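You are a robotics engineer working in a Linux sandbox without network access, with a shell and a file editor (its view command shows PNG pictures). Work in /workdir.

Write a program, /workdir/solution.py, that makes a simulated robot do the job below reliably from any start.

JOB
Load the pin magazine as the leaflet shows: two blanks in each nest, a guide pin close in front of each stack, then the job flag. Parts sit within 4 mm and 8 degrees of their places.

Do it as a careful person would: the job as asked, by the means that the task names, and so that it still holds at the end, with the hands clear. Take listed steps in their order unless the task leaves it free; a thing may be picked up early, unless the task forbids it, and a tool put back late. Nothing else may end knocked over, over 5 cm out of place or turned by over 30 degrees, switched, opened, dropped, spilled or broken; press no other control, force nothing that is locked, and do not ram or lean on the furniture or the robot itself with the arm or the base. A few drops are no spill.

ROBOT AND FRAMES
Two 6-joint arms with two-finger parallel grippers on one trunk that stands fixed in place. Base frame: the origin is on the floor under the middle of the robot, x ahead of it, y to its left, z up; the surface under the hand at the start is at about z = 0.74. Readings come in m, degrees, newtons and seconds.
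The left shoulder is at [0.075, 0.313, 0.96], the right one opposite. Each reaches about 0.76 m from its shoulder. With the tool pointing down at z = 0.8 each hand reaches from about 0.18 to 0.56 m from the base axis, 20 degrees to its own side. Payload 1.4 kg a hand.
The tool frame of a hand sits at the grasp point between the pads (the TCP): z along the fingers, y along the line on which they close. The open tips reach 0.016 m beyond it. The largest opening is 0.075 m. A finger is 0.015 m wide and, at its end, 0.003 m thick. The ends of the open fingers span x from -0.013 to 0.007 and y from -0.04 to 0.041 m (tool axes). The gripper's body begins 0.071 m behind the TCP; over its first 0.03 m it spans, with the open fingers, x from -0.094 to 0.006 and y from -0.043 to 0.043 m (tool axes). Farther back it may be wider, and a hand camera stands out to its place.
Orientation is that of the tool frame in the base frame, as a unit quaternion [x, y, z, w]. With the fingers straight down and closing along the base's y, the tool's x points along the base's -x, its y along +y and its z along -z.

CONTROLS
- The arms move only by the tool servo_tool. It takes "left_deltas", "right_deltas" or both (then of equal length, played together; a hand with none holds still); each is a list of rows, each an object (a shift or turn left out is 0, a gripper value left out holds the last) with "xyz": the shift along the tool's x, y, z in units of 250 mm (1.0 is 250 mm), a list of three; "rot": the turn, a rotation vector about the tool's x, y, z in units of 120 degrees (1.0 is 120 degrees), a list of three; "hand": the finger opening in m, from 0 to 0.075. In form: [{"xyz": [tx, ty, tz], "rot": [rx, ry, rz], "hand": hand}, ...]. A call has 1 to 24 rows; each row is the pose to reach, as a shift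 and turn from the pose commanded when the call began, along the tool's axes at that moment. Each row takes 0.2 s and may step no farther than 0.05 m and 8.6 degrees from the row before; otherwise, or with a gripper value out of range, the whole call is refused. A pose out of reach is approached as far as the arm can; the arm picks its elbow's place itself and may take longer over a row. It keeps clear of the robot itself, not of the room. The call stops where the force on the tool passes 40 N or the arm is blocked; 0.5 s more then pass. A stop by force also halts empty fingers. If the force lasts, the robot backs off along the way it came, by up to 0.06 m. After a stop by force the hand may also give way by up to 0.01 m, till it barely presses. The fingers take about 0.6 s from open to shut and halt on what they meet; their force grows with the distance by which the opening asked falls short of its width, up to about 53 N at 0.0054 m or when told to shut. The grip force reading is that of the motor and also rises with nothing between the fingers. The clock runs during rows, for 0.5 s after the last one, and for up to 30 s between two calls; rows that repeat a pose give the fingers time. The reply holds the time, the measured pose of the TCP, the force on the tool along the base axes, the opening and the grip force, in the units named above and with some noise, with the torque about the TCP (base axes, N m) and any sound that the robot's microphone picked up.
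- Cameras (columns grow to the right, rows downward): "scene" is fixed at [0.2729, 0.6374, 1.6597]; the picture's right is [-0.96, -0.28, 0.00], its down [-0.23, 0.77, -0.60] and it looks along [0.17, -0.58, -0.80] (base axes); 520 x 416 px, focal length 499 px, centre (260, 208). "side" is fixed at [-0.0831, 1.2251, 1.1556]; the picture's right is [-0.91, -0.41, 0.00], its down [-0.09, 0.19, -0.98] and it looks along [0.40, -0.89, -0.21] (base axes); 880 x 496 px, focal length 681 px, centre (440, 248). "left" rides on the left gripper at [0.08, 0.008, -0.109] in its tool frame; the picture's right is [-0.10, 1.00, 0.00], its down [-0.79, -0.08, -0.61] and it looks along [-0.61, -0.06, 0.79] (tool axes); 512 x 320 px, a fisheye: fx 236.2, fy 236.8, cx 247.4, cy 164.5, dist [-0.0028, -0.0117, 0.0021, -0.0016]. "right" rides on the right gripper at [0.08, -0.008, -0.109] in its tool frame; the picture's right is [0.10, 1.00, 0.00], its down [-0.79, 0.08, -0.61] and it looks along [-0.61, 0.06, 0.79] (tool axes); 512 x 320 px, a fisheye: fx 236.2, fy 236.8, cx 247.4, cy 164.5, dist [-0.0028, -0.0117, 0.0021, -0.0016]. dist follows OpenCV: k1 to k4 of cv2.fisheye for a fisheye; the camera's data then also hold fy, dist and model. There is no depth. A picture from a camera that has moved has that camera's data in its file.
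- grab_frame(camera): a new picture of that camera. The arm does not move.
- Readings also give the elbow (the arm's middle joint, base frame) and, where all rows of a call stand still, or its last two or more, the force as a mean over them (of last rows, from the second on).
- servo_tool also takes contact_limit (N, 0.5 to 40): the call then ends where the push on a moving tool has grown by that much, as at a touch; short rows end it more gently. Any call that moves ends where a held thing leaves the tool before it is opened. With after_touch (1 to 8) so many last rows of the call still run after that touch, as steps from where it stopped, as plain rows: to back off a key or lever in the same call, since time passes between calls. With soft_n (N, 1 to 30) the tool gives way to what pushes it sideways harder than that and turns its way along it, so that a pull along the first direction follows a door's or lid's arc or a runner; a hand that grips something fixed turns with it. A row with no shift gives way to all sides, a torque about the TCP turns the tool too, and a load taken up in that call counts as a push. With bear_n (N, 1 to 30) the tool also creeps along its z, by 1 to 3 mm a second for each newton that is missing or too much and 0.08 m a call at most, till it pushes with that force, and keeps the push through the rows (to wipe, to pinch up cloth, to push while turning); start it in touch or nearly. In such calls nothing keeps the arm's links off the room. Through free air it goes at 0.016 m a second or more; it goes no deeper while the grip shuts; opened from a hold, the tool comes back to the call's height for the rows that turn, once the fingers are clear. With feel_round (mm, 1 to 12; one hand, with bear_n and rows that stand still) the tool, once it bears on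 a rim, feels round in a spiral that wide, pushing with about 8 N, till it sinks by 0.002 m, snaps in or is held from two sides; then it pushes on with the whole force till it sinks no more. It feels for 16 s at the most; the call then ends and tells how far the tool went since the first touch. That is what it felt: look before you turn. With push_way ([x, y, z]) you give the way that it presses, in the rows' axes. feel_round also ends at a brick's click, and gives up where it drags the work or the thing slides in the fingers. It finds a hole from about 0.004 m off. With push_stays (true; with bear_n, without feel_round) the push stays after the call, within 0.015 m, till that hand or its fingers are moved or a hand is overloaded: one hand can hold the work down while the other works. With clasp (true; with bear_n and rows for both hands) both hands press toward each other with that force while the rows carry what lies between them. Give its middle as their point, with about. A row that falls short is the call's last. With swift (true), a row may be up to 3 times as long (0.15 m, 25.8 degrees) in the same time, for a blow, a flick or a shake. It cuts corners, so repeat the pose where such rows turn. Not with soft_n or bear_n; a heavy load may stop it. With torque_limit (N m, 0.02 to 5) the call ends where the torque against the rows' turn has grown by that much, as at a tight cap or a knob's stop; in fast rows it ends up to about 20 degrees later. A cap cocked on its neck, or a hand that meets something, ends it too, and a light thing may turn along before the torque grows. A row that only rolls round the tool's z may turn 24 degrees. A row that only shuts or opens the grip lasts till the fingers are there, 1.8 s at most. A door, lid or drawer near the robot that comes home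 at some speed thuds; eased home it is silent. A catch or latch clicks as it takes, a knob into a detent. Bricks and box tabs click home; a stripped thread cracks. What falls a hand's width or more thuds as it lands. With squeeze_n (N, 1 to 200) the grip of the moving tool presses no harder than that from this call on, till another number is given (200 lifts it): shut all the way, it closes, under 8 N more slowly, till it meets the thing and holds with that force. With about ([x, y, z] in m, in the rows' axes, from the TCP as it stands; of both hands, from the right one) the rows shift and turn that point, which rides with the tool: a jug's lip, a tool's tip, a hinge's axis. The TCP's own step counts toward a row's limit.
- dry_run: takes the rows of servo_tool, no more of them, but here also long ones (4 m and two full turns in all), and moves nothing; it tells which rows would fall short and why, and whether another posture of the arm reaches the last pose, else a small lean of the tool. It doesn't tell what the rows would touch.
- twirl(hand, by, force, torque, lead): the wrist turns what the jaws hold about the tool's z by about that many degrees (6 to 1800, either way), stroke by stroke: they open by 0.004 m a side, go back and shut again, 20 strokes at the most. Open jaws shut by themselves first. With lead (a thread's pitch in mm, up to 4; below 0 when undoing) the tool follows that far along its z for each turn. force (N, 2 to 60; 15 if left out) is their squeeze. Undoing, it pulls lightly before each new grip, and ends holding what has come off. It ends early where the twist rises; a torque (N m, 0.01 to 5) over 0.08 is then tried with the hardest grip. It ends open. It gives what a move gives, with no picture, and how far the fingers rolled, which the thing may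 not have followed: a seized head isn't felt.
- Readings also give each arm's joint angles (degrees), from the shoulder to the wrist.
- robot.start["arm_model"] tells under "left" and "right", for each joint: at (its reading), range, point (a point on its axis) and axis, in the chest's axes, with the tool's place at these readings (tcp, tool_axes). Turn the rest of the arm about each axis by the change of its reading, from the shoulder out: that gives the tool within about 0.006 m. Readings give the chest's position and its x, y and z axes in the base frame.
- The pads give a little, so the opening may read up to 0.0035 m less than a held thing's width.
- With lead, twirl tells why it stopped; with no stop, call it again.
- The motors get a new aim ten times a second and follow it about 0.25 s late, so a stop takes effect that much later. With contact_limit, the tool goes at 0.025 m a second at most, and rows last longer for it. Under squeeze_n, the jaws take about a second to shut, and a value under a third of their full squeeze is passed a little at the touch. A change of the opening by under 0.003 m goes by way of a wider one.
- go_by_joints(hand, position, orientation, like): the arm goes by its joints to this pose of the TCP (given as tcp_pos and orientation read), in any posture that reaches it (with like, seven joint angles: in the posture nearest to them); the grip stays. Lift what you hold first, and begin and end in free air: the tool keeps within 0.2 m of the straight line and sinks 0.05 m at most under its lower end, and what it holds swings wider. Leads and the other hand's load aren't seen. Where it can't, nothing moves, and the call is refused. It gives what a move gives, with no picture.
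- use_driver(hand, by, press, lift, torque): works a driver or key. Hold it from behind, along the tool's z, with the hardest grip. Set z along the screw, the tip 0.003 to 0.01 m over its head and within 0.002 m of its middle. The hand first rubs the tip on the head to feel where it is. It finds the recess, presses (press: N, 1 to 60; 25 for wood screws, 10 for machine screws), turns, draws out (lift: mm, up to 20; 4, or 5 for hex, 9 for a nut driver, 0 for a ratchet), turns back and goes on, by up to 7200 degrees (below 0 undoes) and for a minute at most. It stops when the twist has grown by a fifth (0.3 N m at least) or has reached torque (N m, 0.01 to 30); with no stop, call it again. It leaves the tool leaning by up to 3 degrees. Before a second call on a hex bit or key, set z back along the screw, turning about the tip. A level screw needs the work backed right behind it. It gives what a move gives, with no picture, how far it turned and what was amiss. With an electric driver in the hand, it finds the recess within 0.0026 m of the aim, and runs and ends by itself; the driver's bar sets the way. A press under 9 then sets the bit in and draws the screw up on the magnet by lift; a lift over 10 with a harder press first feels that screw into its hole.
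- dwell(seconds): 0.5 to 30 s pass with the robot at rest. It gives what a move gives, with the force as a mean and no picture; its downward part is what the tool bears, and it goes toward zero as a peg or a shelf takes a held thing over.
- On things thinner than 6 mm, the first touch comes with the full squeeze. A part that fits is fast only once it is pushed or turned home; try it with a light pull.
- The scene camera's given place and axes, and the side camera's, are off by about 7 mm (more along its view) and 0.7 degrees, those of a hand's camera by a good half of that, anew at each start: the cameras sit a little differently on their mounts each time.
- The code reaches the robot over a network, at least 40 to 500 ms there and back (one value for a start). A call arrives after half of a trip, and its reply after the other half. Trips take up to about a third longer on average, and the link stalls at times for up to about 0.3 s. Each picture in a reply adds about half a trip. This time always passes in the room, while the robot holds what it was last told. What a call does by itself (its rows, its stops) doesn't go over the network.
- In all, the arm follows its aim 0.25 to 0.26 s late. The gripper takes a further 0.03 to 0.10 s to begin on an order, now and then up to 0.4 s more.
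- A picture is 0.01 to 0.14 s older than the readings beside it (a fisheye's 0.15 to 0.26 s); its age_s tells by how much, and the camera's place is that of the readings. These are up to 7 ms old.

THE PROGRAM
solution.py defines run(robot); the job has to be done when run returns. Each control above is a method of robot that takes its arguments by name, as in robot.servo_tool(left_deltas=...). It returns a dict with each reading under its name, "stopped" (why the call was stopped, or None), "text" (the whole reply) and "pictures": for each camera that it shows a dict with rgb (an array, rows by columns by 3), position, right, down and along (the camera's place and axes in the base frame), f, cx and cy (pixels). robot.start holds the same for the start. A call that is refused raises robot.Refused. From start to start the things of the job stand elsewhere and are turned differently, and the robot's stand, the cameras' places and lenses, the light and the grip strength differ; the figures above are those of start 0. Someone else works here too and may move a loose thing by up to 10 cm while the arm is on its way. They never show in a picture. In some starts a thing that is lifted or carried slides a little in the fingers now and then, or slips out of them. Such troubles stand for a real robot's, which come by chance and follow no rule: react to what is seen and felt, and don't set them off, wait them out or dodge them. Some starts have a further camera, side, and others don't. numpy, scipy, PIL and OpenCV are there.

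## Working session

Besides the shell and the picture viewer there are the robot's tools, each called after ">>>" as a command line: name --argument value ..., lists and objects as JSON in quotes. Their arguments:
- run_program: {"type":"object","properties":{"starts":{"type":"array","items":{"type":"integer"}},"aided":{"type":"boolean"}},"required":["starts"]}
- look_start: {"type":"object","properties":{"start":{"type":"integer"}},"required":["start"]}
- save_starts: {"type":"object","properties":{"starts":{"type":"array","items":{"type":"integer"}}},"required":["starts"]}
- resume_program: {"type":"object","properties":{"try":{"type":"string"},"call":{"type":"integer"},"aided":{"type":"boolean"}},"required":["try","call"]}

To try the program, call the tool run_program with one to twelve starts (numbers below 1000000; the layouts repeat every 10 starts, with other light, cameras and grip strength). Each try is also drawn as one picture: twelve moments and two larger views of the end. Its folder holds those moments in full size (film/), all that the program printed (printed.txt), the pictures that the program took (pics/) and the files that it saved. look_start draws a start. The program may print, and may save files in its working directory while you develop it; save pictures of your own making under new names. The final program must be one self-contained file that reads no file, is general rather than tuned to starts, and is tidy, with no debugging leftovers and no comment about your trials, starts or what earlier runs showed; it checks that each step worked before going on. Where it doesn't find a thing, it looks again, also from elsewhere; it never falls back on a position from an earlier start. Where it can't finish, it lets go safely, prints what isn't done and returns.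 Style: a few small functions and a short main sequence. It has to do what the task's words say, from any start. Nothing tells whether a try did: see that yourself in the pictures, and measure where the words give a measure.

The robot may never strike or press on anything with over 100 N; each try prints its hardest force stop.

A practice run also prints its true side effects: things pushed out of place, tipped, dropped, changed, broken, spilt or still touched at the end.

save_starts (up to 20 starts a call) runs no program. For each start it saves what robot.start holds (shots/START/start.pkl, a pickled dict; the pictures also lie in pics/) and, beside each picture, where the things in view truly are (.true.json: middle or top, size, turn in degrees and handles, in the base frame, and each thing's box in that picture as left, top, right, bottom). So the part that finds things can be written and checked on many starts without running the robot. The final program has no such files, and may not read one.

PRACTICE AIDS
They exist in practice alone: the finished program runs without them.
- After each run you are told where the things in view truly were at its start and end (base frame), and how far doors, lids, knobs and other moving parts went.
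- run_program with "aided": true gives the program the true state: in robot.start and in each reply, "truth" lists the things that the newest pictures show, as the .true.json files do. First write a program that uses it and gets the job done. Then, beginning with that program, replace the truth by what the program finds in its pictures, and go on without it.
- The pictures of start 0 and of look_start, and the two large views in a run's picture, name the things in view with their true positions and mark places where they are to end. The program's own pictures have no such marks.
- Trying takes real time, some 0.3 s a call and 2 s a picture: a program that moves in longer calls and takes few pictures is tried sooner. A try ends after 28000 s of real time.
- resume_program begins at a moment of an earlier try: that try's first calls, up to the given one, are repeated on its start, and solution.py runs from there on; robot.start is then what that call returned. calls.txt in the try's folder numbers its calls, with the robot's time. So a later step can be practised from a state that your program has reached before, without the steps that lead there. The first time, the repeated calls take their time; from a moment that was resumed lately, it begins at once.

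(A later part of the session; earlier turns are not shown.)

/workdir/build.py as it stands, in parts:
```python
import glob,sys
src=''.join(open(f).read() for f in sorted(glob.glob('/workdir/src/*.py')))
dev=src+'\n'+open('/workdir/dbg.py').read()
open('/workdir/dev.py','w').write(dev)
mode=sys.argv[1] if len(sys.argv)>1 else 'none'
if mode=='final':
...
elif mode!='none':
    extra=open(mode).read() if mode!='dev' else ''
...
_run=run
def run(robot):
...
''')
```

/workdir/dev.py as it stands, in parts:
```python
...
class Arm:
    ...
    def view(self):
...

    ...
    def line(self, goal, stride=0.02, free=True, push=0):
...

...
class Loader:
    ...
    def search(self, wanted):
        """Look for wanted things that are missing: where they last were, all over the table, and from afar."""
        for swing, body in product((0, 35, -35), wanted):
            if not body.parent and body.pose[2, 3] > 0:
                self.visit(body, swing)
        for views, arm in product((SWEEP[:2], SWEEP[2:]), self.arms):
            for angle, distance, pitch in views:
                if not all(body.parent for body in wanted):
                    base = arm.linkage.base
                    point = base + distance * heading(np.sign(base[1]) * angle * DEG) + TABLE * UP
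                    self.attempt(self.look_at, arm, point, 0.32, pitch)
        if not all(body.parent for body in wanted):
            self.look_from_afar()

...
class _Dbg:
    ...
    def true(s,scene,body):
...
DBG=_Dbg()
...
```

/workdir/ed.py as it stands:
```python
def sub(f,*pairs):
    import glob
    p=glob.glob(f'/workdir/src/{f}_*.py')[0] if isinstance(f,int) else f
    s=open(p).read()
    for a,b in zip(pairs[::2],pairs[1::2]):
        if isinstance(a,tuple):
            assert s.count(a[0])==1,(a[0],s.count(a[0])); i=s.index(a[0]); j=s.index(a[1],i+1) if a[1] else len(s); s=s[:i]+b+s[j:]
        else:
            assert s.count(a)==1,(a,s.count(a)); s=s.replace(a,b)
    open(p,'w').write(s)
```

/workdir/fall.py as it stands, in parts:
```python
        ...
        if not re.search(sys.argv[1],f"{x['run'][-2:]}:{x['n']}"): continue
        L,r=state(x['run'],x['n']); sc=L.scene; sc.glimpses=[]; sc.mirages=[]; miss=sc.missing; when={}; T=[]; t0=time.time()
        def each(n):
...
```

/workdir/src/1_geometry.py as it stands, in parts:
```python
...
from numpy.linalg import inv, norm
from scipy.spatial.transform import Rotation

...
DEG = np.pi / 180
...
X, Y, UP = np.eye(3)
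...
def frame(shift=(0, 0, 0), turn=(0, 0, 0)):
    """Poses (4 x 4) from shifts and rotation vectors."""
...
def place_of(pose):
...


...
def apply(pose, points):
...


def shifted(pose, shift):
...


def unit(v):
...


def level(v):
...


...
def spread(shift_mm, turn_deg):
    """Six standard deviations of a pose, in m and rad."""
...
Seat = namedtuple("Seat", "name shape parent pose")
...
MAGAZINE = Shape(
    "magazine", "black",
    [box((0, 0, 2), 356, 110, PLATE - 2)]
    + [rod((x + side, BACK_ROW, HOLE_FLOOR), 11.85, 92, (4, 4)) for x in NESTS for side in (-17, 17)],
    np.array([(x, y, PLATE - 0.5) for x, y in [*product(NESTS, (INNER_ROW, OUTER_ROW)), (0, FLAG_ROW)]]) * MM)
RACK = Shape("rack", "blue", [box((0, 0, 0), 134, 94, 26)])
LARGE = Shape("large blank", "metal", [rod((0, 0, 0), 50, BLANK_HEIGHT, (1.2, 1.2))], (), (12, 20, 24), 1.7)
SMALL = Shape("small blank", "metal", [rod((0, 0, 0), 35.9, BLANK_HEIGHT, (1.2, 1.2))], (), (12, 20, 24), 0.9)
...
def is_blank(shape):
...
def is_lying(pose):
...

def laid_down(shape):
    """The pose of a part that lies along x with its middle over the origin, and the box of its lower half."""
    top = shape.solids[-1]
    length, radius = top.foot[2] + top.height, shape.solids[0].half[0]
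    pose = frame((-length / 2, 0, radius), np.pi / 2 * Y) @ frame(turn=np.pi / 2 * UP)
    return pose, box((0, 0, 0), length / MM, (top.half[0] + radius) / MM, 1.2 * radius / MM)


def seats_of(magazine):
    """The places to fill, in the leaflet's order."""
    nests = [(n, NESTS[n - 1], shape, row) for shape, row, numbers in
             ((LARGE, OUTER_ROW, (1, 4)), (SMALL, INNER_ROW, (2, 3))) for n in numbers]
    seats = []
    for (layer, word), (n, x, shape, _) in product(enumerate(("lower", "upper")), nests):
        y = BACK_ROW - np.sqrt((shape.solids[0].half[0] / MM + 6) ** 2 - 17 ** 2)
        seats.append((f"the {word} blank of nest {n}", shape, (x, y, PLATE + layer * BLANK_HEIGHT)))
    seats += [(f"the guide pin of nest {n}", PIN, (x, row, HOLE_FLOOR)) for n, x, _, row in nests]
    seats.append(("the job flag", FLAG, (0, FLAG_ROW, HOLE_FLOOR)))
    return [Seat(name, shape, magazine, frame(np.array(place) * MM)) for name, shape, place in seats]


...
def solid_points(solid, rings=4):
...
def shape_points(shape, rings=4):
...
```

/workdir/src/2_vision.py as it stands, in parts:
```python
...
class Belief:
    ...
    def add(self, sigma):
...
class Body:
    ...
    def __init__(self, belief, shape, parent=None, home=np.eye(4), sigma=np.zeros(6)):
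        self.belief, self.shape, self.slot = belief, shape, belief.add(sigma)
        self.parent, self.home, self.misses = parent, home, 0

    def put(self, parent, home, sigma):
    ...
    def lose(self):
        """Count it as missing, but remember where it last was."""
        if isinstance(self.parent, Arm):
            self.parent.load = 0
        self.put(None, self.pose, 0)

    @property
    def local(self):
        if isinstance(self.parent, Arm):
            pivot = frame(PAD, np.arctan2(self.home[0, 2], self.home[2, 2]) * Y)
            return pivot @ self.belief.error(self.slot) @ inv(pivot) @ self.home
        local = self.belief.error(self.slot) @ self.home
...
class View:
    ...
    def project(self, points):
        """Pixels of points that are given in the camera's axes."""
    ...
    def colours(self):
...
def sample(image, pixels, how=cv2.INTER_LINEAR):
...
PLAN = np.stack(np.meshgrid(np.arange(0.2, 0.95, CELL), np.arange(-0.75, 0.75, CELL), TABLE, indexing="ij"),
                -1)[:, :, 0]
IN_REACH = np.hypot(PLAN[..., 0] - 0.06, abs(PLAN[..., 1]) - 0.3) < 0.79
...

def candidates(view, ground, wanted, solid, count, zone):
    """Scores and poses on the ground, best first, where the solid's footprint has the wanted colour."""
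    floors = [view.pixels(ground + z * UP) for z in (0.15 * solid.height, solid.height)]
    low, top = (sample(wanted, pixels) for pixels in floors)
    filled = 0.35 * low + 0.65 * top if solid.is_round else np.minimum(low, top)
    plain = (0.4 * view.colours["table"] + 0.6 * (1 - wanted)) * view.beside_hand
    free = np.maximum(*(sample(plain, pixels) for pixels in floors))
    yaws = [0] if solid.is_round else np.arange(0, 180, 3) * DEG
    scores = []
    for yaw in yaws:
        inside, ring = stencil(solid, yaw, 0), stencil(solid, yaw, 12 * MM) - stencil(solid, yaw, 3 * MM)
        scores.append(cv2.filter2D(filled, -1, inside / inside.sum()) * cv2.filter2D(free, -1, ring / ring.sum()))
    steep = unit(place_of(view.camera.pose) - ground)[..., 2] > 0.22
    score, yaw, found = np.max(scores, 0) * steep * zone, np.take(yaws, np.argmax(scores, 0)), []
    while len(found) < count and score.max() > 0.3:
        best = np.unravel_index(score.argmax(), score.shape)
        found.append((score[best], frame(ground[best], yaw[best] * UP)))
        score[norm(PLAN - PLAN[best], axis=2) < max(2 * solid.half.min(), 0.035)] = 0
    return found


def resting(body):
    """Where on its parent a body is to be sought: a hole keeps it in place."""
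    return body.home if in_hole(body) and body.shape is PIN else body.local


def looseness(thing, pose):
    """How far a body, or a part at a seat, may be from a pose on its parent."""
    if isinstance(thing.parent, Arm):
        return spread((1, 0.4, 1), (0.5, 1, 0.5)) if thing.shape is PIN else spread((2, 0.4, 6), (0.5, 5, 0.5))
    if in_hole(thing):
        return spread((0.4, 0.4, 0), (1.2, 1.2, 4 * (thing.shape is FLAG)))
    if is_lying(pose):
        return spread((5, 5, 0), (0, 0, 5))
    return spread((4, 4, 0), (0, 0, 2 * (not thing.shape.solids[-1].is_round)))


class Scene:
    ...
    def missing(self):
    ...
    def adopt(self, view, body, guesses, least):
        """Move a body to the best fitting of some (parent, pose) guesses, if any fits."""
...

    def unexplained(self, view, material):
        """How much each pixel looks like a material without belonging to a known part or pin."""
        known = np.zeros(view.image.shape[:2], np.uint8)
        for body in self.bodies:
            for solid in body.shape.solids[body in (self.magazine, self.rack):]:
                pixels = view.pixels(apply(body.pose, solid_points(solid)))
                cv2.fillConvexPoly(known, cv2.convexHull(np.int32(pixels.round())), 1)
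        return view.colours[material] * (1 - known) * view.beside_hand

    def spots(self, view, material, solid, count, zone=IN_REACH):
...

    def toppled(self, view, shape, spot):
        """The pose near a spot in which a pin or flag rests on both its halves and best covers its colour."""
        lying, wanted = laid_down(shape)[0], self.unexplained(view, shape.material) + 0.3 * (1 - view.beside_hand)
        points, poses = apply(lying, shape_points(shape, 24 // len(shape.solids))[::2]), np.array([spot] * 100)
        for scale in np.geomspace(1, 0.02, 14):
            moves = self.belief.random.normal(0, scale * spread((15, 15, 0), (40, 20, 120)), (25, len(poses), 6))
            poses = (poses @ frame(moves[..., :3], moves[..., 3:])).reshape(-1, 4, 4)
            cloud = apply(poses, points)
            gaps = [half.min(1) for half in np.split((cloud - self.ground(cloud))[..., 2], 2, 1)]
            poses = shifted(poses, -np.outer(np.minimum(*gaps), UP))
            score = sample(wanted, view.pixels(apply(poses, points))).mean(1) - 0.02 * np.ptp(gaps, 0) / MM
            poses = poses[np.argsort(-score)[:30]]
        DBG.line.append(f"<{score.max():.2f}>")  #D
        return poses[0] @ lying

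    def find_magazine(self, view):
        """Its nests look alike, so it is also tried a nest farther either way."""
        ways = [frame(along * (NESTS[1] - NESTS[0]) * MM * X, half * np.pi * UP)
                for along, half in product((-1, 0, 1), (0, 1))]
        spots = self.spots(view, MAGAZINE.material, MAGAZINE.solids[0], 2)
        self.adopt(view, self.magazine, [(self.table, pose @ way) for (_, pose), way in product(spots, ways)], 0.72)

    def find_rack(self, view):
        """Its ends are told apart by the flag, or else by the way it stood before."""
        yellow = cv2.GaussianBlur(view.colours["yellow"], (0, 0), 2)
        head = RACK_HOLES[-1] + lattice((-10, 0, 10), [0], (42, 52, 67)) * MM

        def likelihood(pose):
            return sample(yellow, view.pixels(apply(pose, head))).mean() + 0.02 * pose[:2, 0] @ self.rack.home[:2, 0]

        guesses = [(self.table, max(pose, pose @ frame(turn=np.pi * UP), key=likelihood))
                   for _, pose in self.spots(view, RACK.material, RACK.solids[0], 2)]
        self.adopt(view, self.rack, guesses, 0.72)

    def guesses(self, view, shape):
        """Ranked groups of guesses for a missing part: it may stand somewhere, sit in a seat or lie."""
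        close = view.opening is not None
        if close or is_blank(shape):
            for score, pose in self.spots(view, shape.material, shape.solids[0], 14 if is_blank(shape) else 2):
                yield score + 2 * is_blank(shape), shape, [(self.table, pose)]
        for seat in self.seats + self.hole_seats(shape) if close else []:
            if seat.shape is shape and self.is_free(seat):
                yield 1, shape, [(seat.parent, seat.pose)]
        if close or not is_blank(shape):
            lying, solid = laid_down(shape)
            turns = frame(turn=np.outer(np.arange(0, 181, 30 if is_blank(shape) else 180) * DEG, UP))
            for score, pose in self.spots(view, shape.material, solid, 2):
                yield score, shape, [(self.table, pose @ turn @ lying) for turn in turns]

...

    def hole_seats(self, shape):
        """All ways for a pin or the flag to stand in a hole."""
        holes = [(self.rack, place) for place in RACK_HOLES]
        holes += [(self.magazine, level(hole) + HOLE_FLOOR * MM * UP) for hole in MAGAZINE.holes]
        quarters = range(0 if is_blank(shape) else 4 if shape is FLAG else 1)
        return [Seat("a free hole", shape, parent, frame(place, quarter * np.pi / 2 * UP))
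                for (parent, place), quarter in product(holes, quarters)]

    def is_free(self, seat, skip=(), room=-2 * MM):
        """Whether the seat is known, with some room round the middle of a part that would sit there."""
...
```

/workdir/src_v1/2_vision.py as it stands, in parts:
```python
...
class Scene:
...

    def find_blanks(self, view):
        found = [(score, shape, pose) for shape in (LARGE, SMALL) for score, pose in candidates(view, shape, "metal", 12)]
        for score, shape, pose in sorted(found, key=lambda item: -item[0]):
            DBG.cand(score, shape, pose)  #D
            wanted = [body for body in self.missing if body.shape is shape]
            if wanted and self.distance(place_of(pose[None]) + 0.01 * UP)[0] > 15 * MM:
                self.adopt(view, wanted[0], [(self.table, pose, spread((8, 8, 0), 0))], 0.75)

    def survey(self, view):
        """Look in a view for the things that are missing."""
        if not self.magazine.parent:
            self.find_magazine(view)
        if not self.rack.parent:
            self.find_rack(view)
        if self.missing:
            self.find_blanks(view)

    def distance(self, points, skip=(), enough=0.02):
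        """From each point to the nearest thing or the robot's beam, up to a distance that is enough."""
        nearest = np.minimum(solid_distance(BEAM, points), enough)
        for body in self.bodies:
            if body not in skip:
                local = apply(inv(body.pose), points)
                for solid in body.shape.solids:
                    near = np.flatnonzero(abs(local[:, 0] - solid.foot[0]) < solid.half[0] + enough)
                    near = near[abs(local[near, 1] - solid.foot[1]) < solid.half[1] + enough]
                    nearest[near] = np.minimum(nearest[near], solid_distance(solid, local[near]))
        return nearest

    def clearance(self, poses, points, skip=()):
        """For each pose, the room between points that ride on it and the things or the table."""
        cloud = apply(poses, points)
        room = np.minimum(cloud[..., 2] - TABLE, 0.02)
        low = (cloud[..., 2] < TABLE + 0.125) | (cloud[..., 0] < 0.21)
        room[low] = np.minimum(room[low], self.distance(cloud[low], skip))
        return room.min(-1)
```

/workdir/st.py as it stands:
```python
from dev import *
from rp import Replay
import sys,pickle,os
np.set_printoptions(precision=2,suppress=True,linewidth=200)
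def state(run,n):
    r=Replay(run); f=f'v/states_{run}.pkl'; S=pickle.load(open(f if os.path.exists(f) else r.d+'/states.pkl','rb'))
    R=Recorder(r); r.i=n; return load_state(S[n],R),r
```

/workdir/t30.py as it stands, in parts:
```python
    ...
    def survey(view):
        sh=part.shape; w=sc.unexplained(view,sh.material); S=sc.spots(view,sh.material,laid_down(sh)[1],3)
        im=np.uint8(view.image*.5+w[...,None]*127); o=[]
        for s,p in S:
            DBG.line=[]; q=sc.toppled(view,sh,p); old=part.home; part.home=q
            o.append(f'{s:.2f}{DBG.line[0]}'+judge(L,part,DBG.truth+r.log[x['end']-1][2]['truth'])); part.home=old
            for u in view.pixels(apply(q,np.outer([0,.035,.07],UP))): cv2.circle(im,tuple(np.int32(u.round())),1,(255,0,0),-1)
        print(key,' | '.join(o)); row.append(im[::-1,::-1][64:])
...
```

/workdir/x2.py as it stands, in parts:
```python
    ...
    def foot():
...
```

View /workdir/v/a.png

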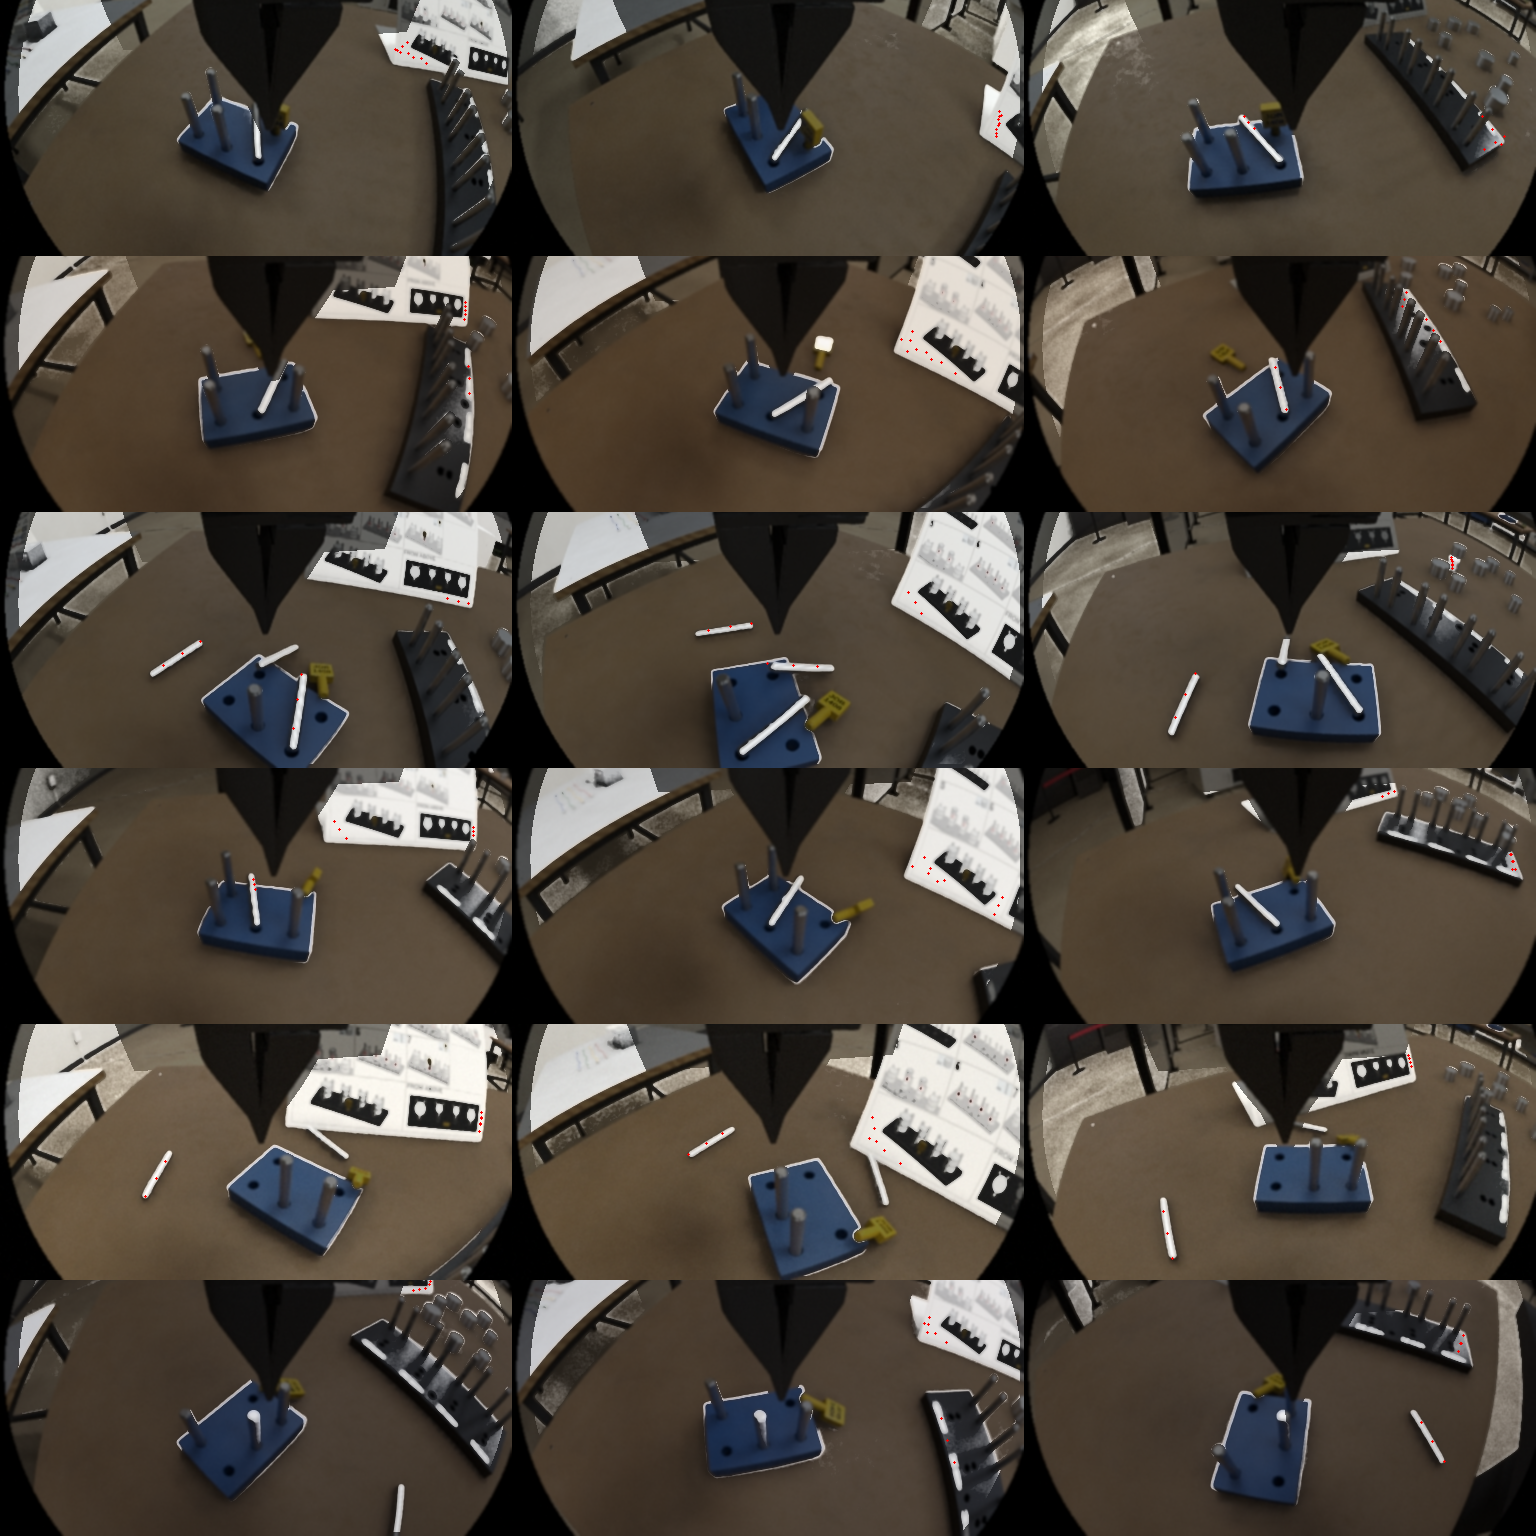

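```bash
cd /workdir && export OMP_NUM_THREADS=1 OPENBLAS_NUM_THREADS=1 && python - <<'E'
from ed import sub
sub(1,('def laid_down','def seats_of'),'''def laid_down(shape):
    """The pose of a part that lies along x with its middle over the origin."""
    length, radius = shape.solids[-1].foot[2] + shape.solids[-1].height, shape.solids[0].half[0]
    return frame((-length / 2, 0, radius), np.pi / 2 * Y) @ frame(turn=np.pi / 2 * UP)


''')
sub(4,'laid_down(shape)[0]','laid_down(shape)')
sub(2,('    def toppled(','    def find_magazine'),'''    def patches(self, view, shape, zone):
        """Unexplained patches of a part's colour and about its size: their masks, and their places on the ground."""
        mask = np.uint8(self.unexplained(view, shape.material) > 0.5)
        mask = cv2.morphologyEx(mask, cv2.MORPH_OPEN, cv2.getStructuringElement(cv2.MORPH_ELLIPSE, (5, 5)))
        labels, ground = np.uint16(cv2.connectedComponents(mask)[1]), self.ground(PLAN)
        over = sample(labels, view.pixels(ground + shape.solids[0].half[0] * UP), cv2.INTER_NEAREST)
        return [(labels == label, ground[over == label].mean(0)) for label in np.unique(over[zone])
                if 45 < (over == label).sum() < 600 and zone[over == label].mean() > 0.5]

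    def toppled(self, view, shape, mask, place):
        """The pose of a fallen pin or flag that rests on both its halves and best fills a patch; None if none does."""
        points = apply(laid_down(shape), shape_points(shape, 24 // len(shape.solids))[::3])
        outside, inside = cv2.distanceTransform(np.uint8(~mask), cv2.DIST_L2, 3), np.argwhere(mask.T)
        inside, poses = inside[::1 + len(inside) // 50], np.array([frame(place)] * 100)
        for scale in np.geomspace(1, 0.01, 16):
            moves = self.belief.random.normal(0, scale * spread((12, 12, 0), (45, 20, 120)), (20, len(poses), 6))
            poses = (poses @ frame(moves[..., :3], moves[..., 3:])).reshape(-1, 4, 4)
            cloud = apply(poses, points)
            gaps = [half.min(1) for half in np.split((cloud - self.ground(cloud))[..., 2], 2, 1)]
            poses = shifted(poses, -np.outer(np.minimum(*gaps), UP))
            pixels = view.pixels(apply(poses, points))
            unfilled = cdist(pixels.reshape(-1, 2), inside).reshape(len(poses), len(points), -1).min(1)
            misfit = (sample(outside, pixels).mean(1) + unfilled.mean(1)) / np.sqrt(mask.sum()) + 3 * np.ptp(gaps, 0)
            poses = poses[np.argsort(misfit)[:30]]
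        DBG.line.append(f"<{misfit.min():.3f}>")  #D
        return poses[0] @ laid_down(shape)

''')
sub(1,'from scipy.spatial.transform','from scipy.spatial.distance import cdist\nfrom scipy.spatial.transform')
sub('t30.py','S=sc.spots(view,sh.material,laid_down(sh)[1],3)','S=sc.patches(view,sh,IN_REACH&(norm(level(PLAN-place_of(part.pose)),axis=-1)<.3))','q=sc.toppled(view,sh,p)','q=sc.toppled(view,sh,s,p)','{s:.2f}','{s.sum()}')
E
python build.py; time (python t30.py '33:83 35:125 37:116 38:119 40:118 42:102' v/a.png > v/p1.txt 2>&1 & python t30.py '35:42 37:40 38:42 40:42 42:45' v/b.png > v/p2.txt 2>&1; wait); cat v/p1.txt v/p2.txt | sed 's/  */ /g; s/\[ /[/g' | cut -c1-190
```

```text
33:83 
33:83 245<0.202>FALSE gu[0.51 0.46 0.79]
33:83 378<0.093>gu[5 0 0] 90/90
35:125 237<0.149>FALSE gu[0.4 0.14 0.79] | 252<0.184>FALSE gu[0.51 0.36 0.8 ]
35:125 275<0.202>FALSE gu[0.52 0.36 0.8 ] | 125<0.127>FALSE gu[0.58 0.35 0.78] | 231<0.145>FALSE gu[0.65 0.39 0.77]
35:125 444<0.064>gu[7 -2 0] 90/90 | 115<0.114>FALSE gu[0.49 0.12 0.79]
37:116 551<0.090>gu[4 0 0] 90/90 | 376<0.072>gu[-1 3 0] 90/90 | 284<0.097>gu[0 1 3] 119/116
37:116 631<0.096>gu[1 0 0] 90/90 | 459<0.073>gu[0 2 0] 66/116 | 301<0.083>gu[1 2 0] 90/90
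37:116 453<0.071>gu[2 0 0] 90/90 | 459<0.105>gu[0 -2 0] 90/90 | 198<0.091>gu[-7 3 6] 123/116
38:119 302<0.101>gu[3 0 0] 90/90
38:119 396<0.079>gu[1 2 0] 91/90
38:119 340<0.095>gu[2 -2 0] 90/90
40:118 344<0.069>gu[8 0 0] 90/90
40:118 305<0.064>gu[5 2 0] 90/90
40:118 453<0.061>gu[6 -1 0] 90/90 | 106<0.204>FALSE gu[0.65 0.32 0.77] | 421<0.097>FALSE gu[0.78 0.38 0.76]
42:102 302<0.161>gu[6 -5 0] 90/90 | 167<0.253>FALSE gu[0.4 -0. 0.79] | 198<0.226>FALSE gu[0.47 0.02 0.79] | 177<0.214>FALSE gu[0.55 0.04 0.79]
42:102 267<0.268>FALSE gu[0.48 0. 0.78] | 251<0.184>FALSE gu[0.56 0.03 0.78]
42:102 341<0.085>gu[0 -2 0] 90/90 | 117<0.242>FALSE gu[0.4 -0. 0.79] | 162<0.228>FALSE gu[0.48 0.03 0.79]
35:42 471<0.055>jo[2 4 4] 58/113
35:42 371<0.063>jo[2 1 3] 61/113
35:42 633<0.045>jo[3 0 1] 110/113
37:40 343<0.083>jo[-13 -1 11] 37/114
37:40 613<0.046>jo[3 0 -2] 112/114
37:40 557<0.048>jo[1 6 5] 55/114
38:42 367<0.046>FALSE jo[0.65 0.27 0.75]
38:42 519<0.045>jo[2 2 -3] 110/109
38:42 427<0.047>jo[-2 1 -1] 112/109
40:42 424<0.053>jo[4 -2 -2] 122/124
40:42 649<0.048>jo[-1 -10 5] 41/124
40:42 374<0.051>jo[1 -2 0] 122/124
42:45 566<0.067>jo[3 -3 -1] 115/118
42:45 422<0.108>jo[-9 2 11] 29/118
42:45 526<0.046>jo[-4 -4 5] 49/118
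real	0m26.805s
user	0m41.477s
sys	0m1.715s
```

```bash
cd /workdir && export OMP_NUM_THREADS=1 OPENBLAS_NUM_THREADS=1 && python - <<'E'
from ed import sub
sub(2,('    def unexplained(','    def find_magazine'),'''    def unhidden(self, view):
        """The pixels that belong neither to the hand nor to a known part or pin."""
        mask = np.uint8(view.beside_hand)
        for body in self.bodies:
            for solid in body.shape.solids[body in (self.magazine, self.rack):]:
                pixels = view.pixels(apply(body.pose, solid_points(solid)))
                cv2.fillConvexPoly(mask, cv2.convexHull(np.int32(pixels.round())), 0)
        return mask > 0

    def spots(self, view, shape, count):
        wanted = view.colours[shape.material] * self.unhidden(view)
        return candidates(view, self.ground(PLAN), wanted, shape.solids[0], count)

    def patches(self, view, part):
        """Patches of a lost part's colour and about its size, not far from where it last was."""
        unhidden, ground, shape = self.unhidden(view), self.ground(PLAN), part.shape
        mask = np.uint8(view.colours[shape.material] * unhidden > 0.5)
        mask = cv2.morphologyEx(mask, cv2.MORPH_OPEN, cv2.getStructuringElement(cv2.MORPH_ELLIPSE, (5, 5)))
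        labels = np.uint16(cv2.connectedComponents(mask)[1])
        over = sample(labels, view.pixels(ground + shape.solids[0].half[0] * UP), cv2.INTER_NEAREST)
        near = norm(level(PLAN - place_of(part.pose)), axis=2) < 0.3
        return [Patch(view, labels == label, unhidden, ground[over == label].mean(0))
                for label in np.unique(over[near]) if 45 < (over == label).sum() < 600]

    def toppled(self, shape, patches):
        """The pose, if there is one, in which a fallen pin or flag fills some patches and rests on both halves."""
        points = apply(laid_down(shape), shape_points(shape, 24 // len(shape.solids))[::3])
        poses = np.array([frame(patches[-1].place)] * 100)
        for scale in np.geomspace(1, 0.01, 16):
            moves = self.belief.random.normal(0, scale * spread((12, 12, 0), (45, 20, 120)), (20, len(poses), 6))
            poses = (poses @ frame(moves[..., :3], moves[..., 3:])).reshape(-1, 4, 4)
            clouds = apply(poses, points)
            gaps = [half.min(1) for half in np.split((clouds - self.ground(clouds))[..., 2], 2, 1)]
            poses = shifted(poses, -np.outer(np.minimum(*gaps), UP))
            misfit = np.mean([patch.misfit(apply(poses, points)) for patch in patches], 0) + 3 * np.ptp(gaps, 0)
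            poses = poses[np.argsort(misfit)[:30]]
        DBG.line.append(f"<{len(patches)}:{misfit.min():.3f}>")  #D
        return [poses[0] @ laid_down(shape)] if misfit.min() < 0.12 else []

''',
'self.spots(view, MAGAZINE.material, MAGAZINE.solids[0], 2)','self.spots(view, MAGAZINE, 2)',
'self.spots(view, RACK.material, RACK.solids[0], 2)','self.spots(view, RACK, 2)',
('    def guesses(','    def hole_seats'),'''    def find_blanks(self, view):
        spots = [(score, shape, pose) for shape in (LARGE, SMALL) if any(body.shape is shape for body in self.missing)
                 for score, pose in self.spots(view, shape, 14)]
        for _, shape, pose in sorted(spots, key=lambda spot: -spot[0]):
            wanted = [body for body in self.missing if body.shape is shape]
            if wanted and self.is_free(Seat("", shape, self.table, pose)):
                nearest = min(wanted, key=lambda body: norm(place_of(body.pose - pose)))
                self.adopt(view, nearest, [(self.table, pose)], 0.75)

    def guesses(self, view, part):
        """Groups of guesses for a lost part: it may sit in a seat, lie, or stand right below where it last was."""
        shape, below = part.shape, self.ground(place_of(part.pose)[None])[0]
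        yield [(seat.parent, seat.pose) for seat in self.seats + self.hole_seats(shape) if seat.shape is shape
               and norm(level(place_of(seat.parent.pose @ seat.pose) - below)) < 0.03 and self.is_free(seat)]
        earlier, part.patches = part.patches, part.patches + self.patches(view, part)
        for patch in part.patches[len(earlier):]:
            same = [other for other in earlier if norm(other.place - patch.place) < 0.035]
            if is_blank(shape):
                yield [(self.table, frame(patch.place, yaw * DEG * UP) @ laid_down(shape)) for yaw in range(0, 180, 30)]
            elif same:
                yield [(self.table, pose) for pose in self.toppled(shape, same[-2:] + [patch])]
        yield [(self.table, frame(below))]

    def survey(self, view):
        """Look in a view for the things that are missing."""
        before = self.missing  #D
        if not self.magazine.parent:
            self.find_magazine(view)
        if not self.rack.parent:
            self.find_rack(view)
        self.find_blanks(view)
        for part in self.missing:
            if part.shape.tip_heights and part.was_seen and view.opening is not None:
                any(self.adopt(view, part, guesses, 0.75) for guesses in self.guesses(view, part))
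        [DBG("FOUND", body.shape.name, DBG.true(self, body)) for body in before if body.parent]  #D

''',
'''        self.belief, self.shape, self.slot = belief, shape, belief.add(sigma)
        self.parent, self.home, self.misses = parent, home, 0
''','''        self.belief, self.shape, self.slot = belief, shape, belief.add(sigma)
        self.put(parent, home, sigma)
''','''        self.parent, self.home, self.misses = parent, home, 0
        self.belief.forget''','''        self.parent, self.home, self.misses = parent, home, 0
        self.belief.forget''',
'''        self.put(None, self.pose, 0)
''','''        self.put(None, self.pose, 0)
        self.patches = []

    @property
    def was_seen(self):
        return self.pose[2, 3] > 0
''','''        self.belief, self.shape, self.slot = belief, shape, belief.add(sigma)
        self.put(parent, home, sigma)
''','''        self.belief, self.shape, self.slot = belief, shape, belief.add(sigma)
        self.parent, self.home, self.misses, self.patches = parent, home, 0, []
''',
'def candidates(view, ground, wanted, solid, count, zone):','def candidates(view, ground, wanted, solid, count):',
'''    steep = unit(place_of(view.camera.pose) - ground)[..., 2] > 0.22
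''','''    rays = place_of(view.camera.pose) - ground
    plain_to_see = (unit(rays)[..., 2] > 0.22) & (norm(rays, axis=2) < (np.inf if view.opening is None else 0.5))
''','''    score, yaw, found = np.max(scores, 0) * steep * zone, np.take(yaws, np.argmax(scores, 0)), []''','''    score, yaw, found = np.max(scores, 0) * plain_to_see * IN_REACH, np.take(yaws, np.argmax(scores, 0)), []''',
'def resting(body):','''class Patch:
    """A patch in a picture that may be a fallen part, and the place on the ground that lies behind it."""

    def __init__(self, view, mask, unhidden, place):
        self.view, self.to_camera, self.place = view, inv(view.camera.pose), place
        self.outside = cv2.distanceTransform(np.uint8(unhidden & ~mask), cv2.DIST_L2, 3)
        self.inside, self.size = np.argwhere(mask.T)[::1 + mask.sum() // 50], np.sqrt(mask.sum())

    def misfit(self, clouds):
        """How far each cloud of points strays beyond the patch and leaves it unfilled, as a share of its size."""
        pixels = self.view.project(apply(self.to_camera, clouds))
        unfilled = cdist(pixels.reshape(-1, 2), self.inside).reshape(*pixels.shape[:2], -1).min(1)
        return (sample(self.outside, pixels).mean(1) + unfilled.mean(1)) / self.size


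def resting(body):''',
'''    if is_lying(pose):
        return spread((5, 5, 0), (0, 0, 5))''','''    if is_lying(pose):
        return spread((4, 4, 0), (0, 0, 5)) if is_blank(thing.shape) else spread((2, 2, 1), 2)''')
sub(5,'body.pose[2, 3] > 0','body.was_seen')
sub('fall.py','sc.glimpses=[]; sc.mirages=[];','[setattr(b,"patches",[]) for b in sc.things];')
E
python build.py; (python fall.py '^3[357]' > v/p1.txt 2>&1 & python fall.py '^(38|4)' > v/p2.txt 2>&1; wait); cat v/p1.txt v/p2.txt | sed 's/  */ /g; s/\[ /[/g; s/v[0-2] ..\[[-0-9 ]*\] [0-2]\/[01]\b/ok/g' | cut -c1-190
```

```text
33:45 jo 2s ok
33:65 gu 2s ok | ok
33:83 gu 2s MISS gu | ok | ok
33:101 gu 3s ok | v1 gu[4 -1 -1] 91/90 | ok | ok
33:120 gu 3s ok | ok | MISS gu | ok | ok
33:143 sm 2s ok | ok | ok | v0 FALSE gu[0.48 0.45 0.81] | MISS gu | ok
33:164 sm 3s ok | ok | ok | v0 FALSE gu[0.49 0.5 0.81] | MISS gu | MISS gu | ok
35:42 jo 3s v1 jo[2 0 -1] 113/113
35:61 gu 3s ok | v1 jo[2 -1 0] 112/113
35:86 gu 3s ok | ok | v1 jo[2 0 -1] 112/113
35:106 gu 4s ok | ok | ok | MISS jo
35:125 gu 9s ok | MISS gu | ok | ok | MISS jo
35:146 sm 3s ok | ok | MISS gu | ok | ok | MISS jo
35:166 sm 2s ok | ok | ok | MISS gu | ok | ok | MISS jo
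35:187 sm 3s ok | ok | ok | ok | MISS gu | ok | ok | MISS jo
37:40 jo 5s MISS sm | v1 jo[0 0 -1] 114/114
37:60 gu 16s MISS sm | MISS gu | v1 jo[0 0 1] 110/114
37:79 gu 11s v0 FALSE sm[0.54 0.17 0.77] | ok | MISS gu | v1 jo[-1 0 -1] 114/114
37:97 gu 11s MISS sm | MISS gu | ok | v1 gu[0 0 -2] 89/90 | v1 jo[0 0 -1] 114/114
37:116 gu 16s MISS sm | v1 gu[1 1 -2] 91/90 | ok | MISS gu | v1 gu[-2 0 -1] 91/90 | v1 jo[-1 0 0] 114/114
37:135 sm 5s ok | MISS sm | MISS gu | ok | MISS gu | MISS gu | MISS jo
37:155 sm 2s ok | v0 sm[3 3 -2] 0/90 | ok | MISS gu | MISS gu | MISS gu | MISS gu | MISS jo
37:180 sm 5s ok | ok | ok | MISS sm | v0 FALSE gu[0.49 0.48 0.81] | ok | MISS gu | MISS gu | MISS jo
38:42 jo 3s v1 jo[-1 2 0] 108/109
38:61 gu 2s ok | v1 jo[-2 1 0] 110/109
38:81 gu 2s ok | ok | v1 jo[-2 1 0] 110/109
38:99 gu 2s ok | ok | ok | v1 jo[-1 1 0] 111/109
38:119 gu 5s ok | v2 gu[-1 3 1] 88/90 | ok | ok | v1 jo[1 -1 -3] 109/109
38:141 sm 2s ok | MISS gu | MISS gu | MISS gu | MISS gu | MISS jo
38:162 sm 2s ok | ok | ok | v1 FALSE gu[0.55 0.35 0.81] | ok | ok | MISS jo
38:182 sm 4s ok | MISS sm | MISS sm | ok | MISS gu | ok | ok | v1 FALSE jo[0.6 0.3 0.78]
40:42 jo 3s v1 jo[2 -2 0] 124/124
40:61 gu 3s MISS gu | v1 jo[2 -1 -1] 124/124
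40:80 gu 3s ok | MISS gu | v1 jo[2 -1 -1] 125/124
40:99 gu 4s ok | ok | MISS gu | v1 jo[1 -1 0] 124/124
40:118 gu 9s MISS gu | ok | ok | MISS gu | v1 jo[2 -1 -2] 125/124
40:139 sm 4s ok | v0 FALSE gu[0.57 0.41 0.81] | ok | ok | MISS gu | MISS jo
40:159 sm 8s ok | ok | v0 FALSE gu[0.56 0.41 0.81] | ok | ok | MISS gu | MISS jo
40:183 sm 2s ok | ok | ok | MISS gu | ok | v0 FALSE gu[0.53 0.34 0.81] | MISS gu | MISS jo
42:45 jo 4s MISS jo
42:64 gu 3s ok | v1 jo[5 -2 -2] 116/118
42:83 gu 7s MISS gu | ok | MISS jo
42:102 gu 8s MISS gu | ok | ok | v1 jo[4 -1 -1] 115/118
42:122 gu 9s MISS gu | ok | ok | ok | v2 jo[4 -2 -2] 119/118
42:143 sm 4s ok | MISS gu | ok | ok | ok | MISS jo
42:169 sm 2s ok | ok | MISS gu | ok | ok | ok | MISS jo
42:190 sm 4s ok | ok | ok | MISS gu | ok | ok | ok | v1 jo[2 -11 1] 106/118
```

```bash
cd /workdir && export OMP_NUM_THREADS=1 OPENBLAS_NUM_THREADS=1 && for k in 33:83 35:125 37:60 42:102 37:135 38:182 40:118; do echo == $k; python fall.py $k v | grep -oE '<[0-9]:[0-9.]*>( (gu|jo)!?[0-9./]*)?|^\[[0-9]*\] look|sm![0-9./]*' | tr '\n' ' ' | cut -c1-420; echo; done; python fall.py 37:79 v | grep FOUND; python - <<'E'
import cv2
im=cv2.imread('/workdir/v/a.png'); cv2.imwrite('/workdir/v/b.png',im[:480])
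E
python fall.py 37:97 v >/dev/null; python - <<'E'
import cv2,numpy as np
a=cv2.imread('/workdir/v/a.png'); b=cv2.imread('/workdir/v/b.png'); cv2.imwrite('/workdir/v/a.png',np.vstack([b,a[480:]]))
E
```

```text
== 33:83
[85] look [87] look [89] look 

== 35:125
[127] look <2:0.149> <2:0.233> gu!0.19/0.3/54 [129] look <2:0.279> <2:0.201> <2:0.153> gu!0.41/0.3/51 <2:0.146> [131] look 

== 37:60
sm!0.37/0.8/19 sm!0.50/0.7/14 sm!0.20/0.3/20 sm!0.38/0.8/16 sm!0.55/2.2/20 sm!0.19/0.5/21 sm!0.19/0.3/26 sm!0.04/0.4/25 sm!0.17/0.3/24 sm!0.30/0.3/23 sm!0.19/0.5/21 sm!0.45/0.8/22 sm!0.33/0.9/21 sm!0.09/0.1/22 sm!0.17/0.7/23 sm!0.18/0.9/22 sm!0.50/2.1/18 sm!0.22/0.3/18 sm!0.09/1.7/22 sm!0.20/0.5/20 sm!0.42/0.2/38 [62] look sm!0.24/0.5/29 sm!0.17/0.6/29 sm!0.28/0.7/29 sm!0.25/1.2/24 sm!0.10/0.7/29 sm!0.30/1.0/37 sm!0.

== 42:102
[104] look <2:0.276> <2:0.204> gu!0.34/0.8/56 <2:0.064> jo0.82/0.9/33 [106] look <2:0.082> gu!0.52/1.1/44 <3:0.257> gu!0.32/0.7/59 [108] look 

== 37:135
sm!0.60/0.3/43 sm!0.17/0.3/29 sm!0.07/0.5/29 sm!0.03/0.6/29 sm!0.14/1.3/29 sm!0.14/1.3/29 sm!0.03/0.3/31 sm!0.07/0.5/29 sm!0.07/0.3/29 sm!0.03/0.1/29 [138] look sm!0.60/0.5/43 sm!0.03/0.3/29 sm!0.07/0.2/29 sm!0.07/0.6/29 sm!0.04/0.3/23 sm!0.57/0.8/23 sm!0.48/1.4/21 sm!0.45/0.5/20 sm!0.55/0.7/22 sm!0.25/0.3/20 sm!0.55/1.3/22 sm!0.29/0.4/21 sm!0.23/0.3/13 sm!0.22/0.5/18 sm!0.31/0.4/16 sm!0.27/0.9/15 sm!0.17/0.2/18 sm!0

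== 38:182
sm!0.24/0.3/29 sm!0.31/0.6/29 sm!0.21/0.2/33 sm!0.28/0.2/29 sm!0.27/0.3/33 sm!0.31/0.8/29 sm!0.06/0.8/17 sm!0.28/0.2/18 sm!0.57/1.1/21 [185] look sm!0.24/0.9/29 sm!0.14/0.1/29 sm!0.12/0.3/33 sm!0.24/0.3/29 sm!0.03/0.6/29 sm!0.27/0.6/26 sm!0.07/0.4/29 [187] look sm!0.27/0.3/33 sm!0.24/1.1/33 sm!0.58/0.8/33 sm!0.30/0.6/33 sm!0.31/1.5/29 sm!0.23/0.1/35 sm!0.24/0.3/25 sm!0.17/0.3/35 sm!0.38/1.1/29 sm!0.55/1.3/29 sm!0.30/

== 40:118
[120] look <2:0.069> gu!0.55/0.6/40 <2:0.069> gu!0.55/0.7/40 <2:0.063> jo0.85/0.7/53 [122] look <3:0.070> gu!0.50/1.0/54 <3:0.071> gu!0.52/0.6/46 [124] look 

[81] FOUND small blank est [ 43.5 -17.6  34.1] tilt 90.0 yaw 92 | est-true [-40.7 183.1  18.1] true tilt 0 yaw -91.0
[81] FOUND guide pin est [ 17.9 250.7  52. ] tilt 0.3 yaw -126 | est-true [-0.7  0.1 -0. ] true tilt 0 yaw -126.0
[83] FOUND job flag est [ 86.2 181.7  19.3] tilt 114.5 yaw 88 | est-true [-0.6 -0.1 -0.7] true tilt 114 yaw -93.0
```

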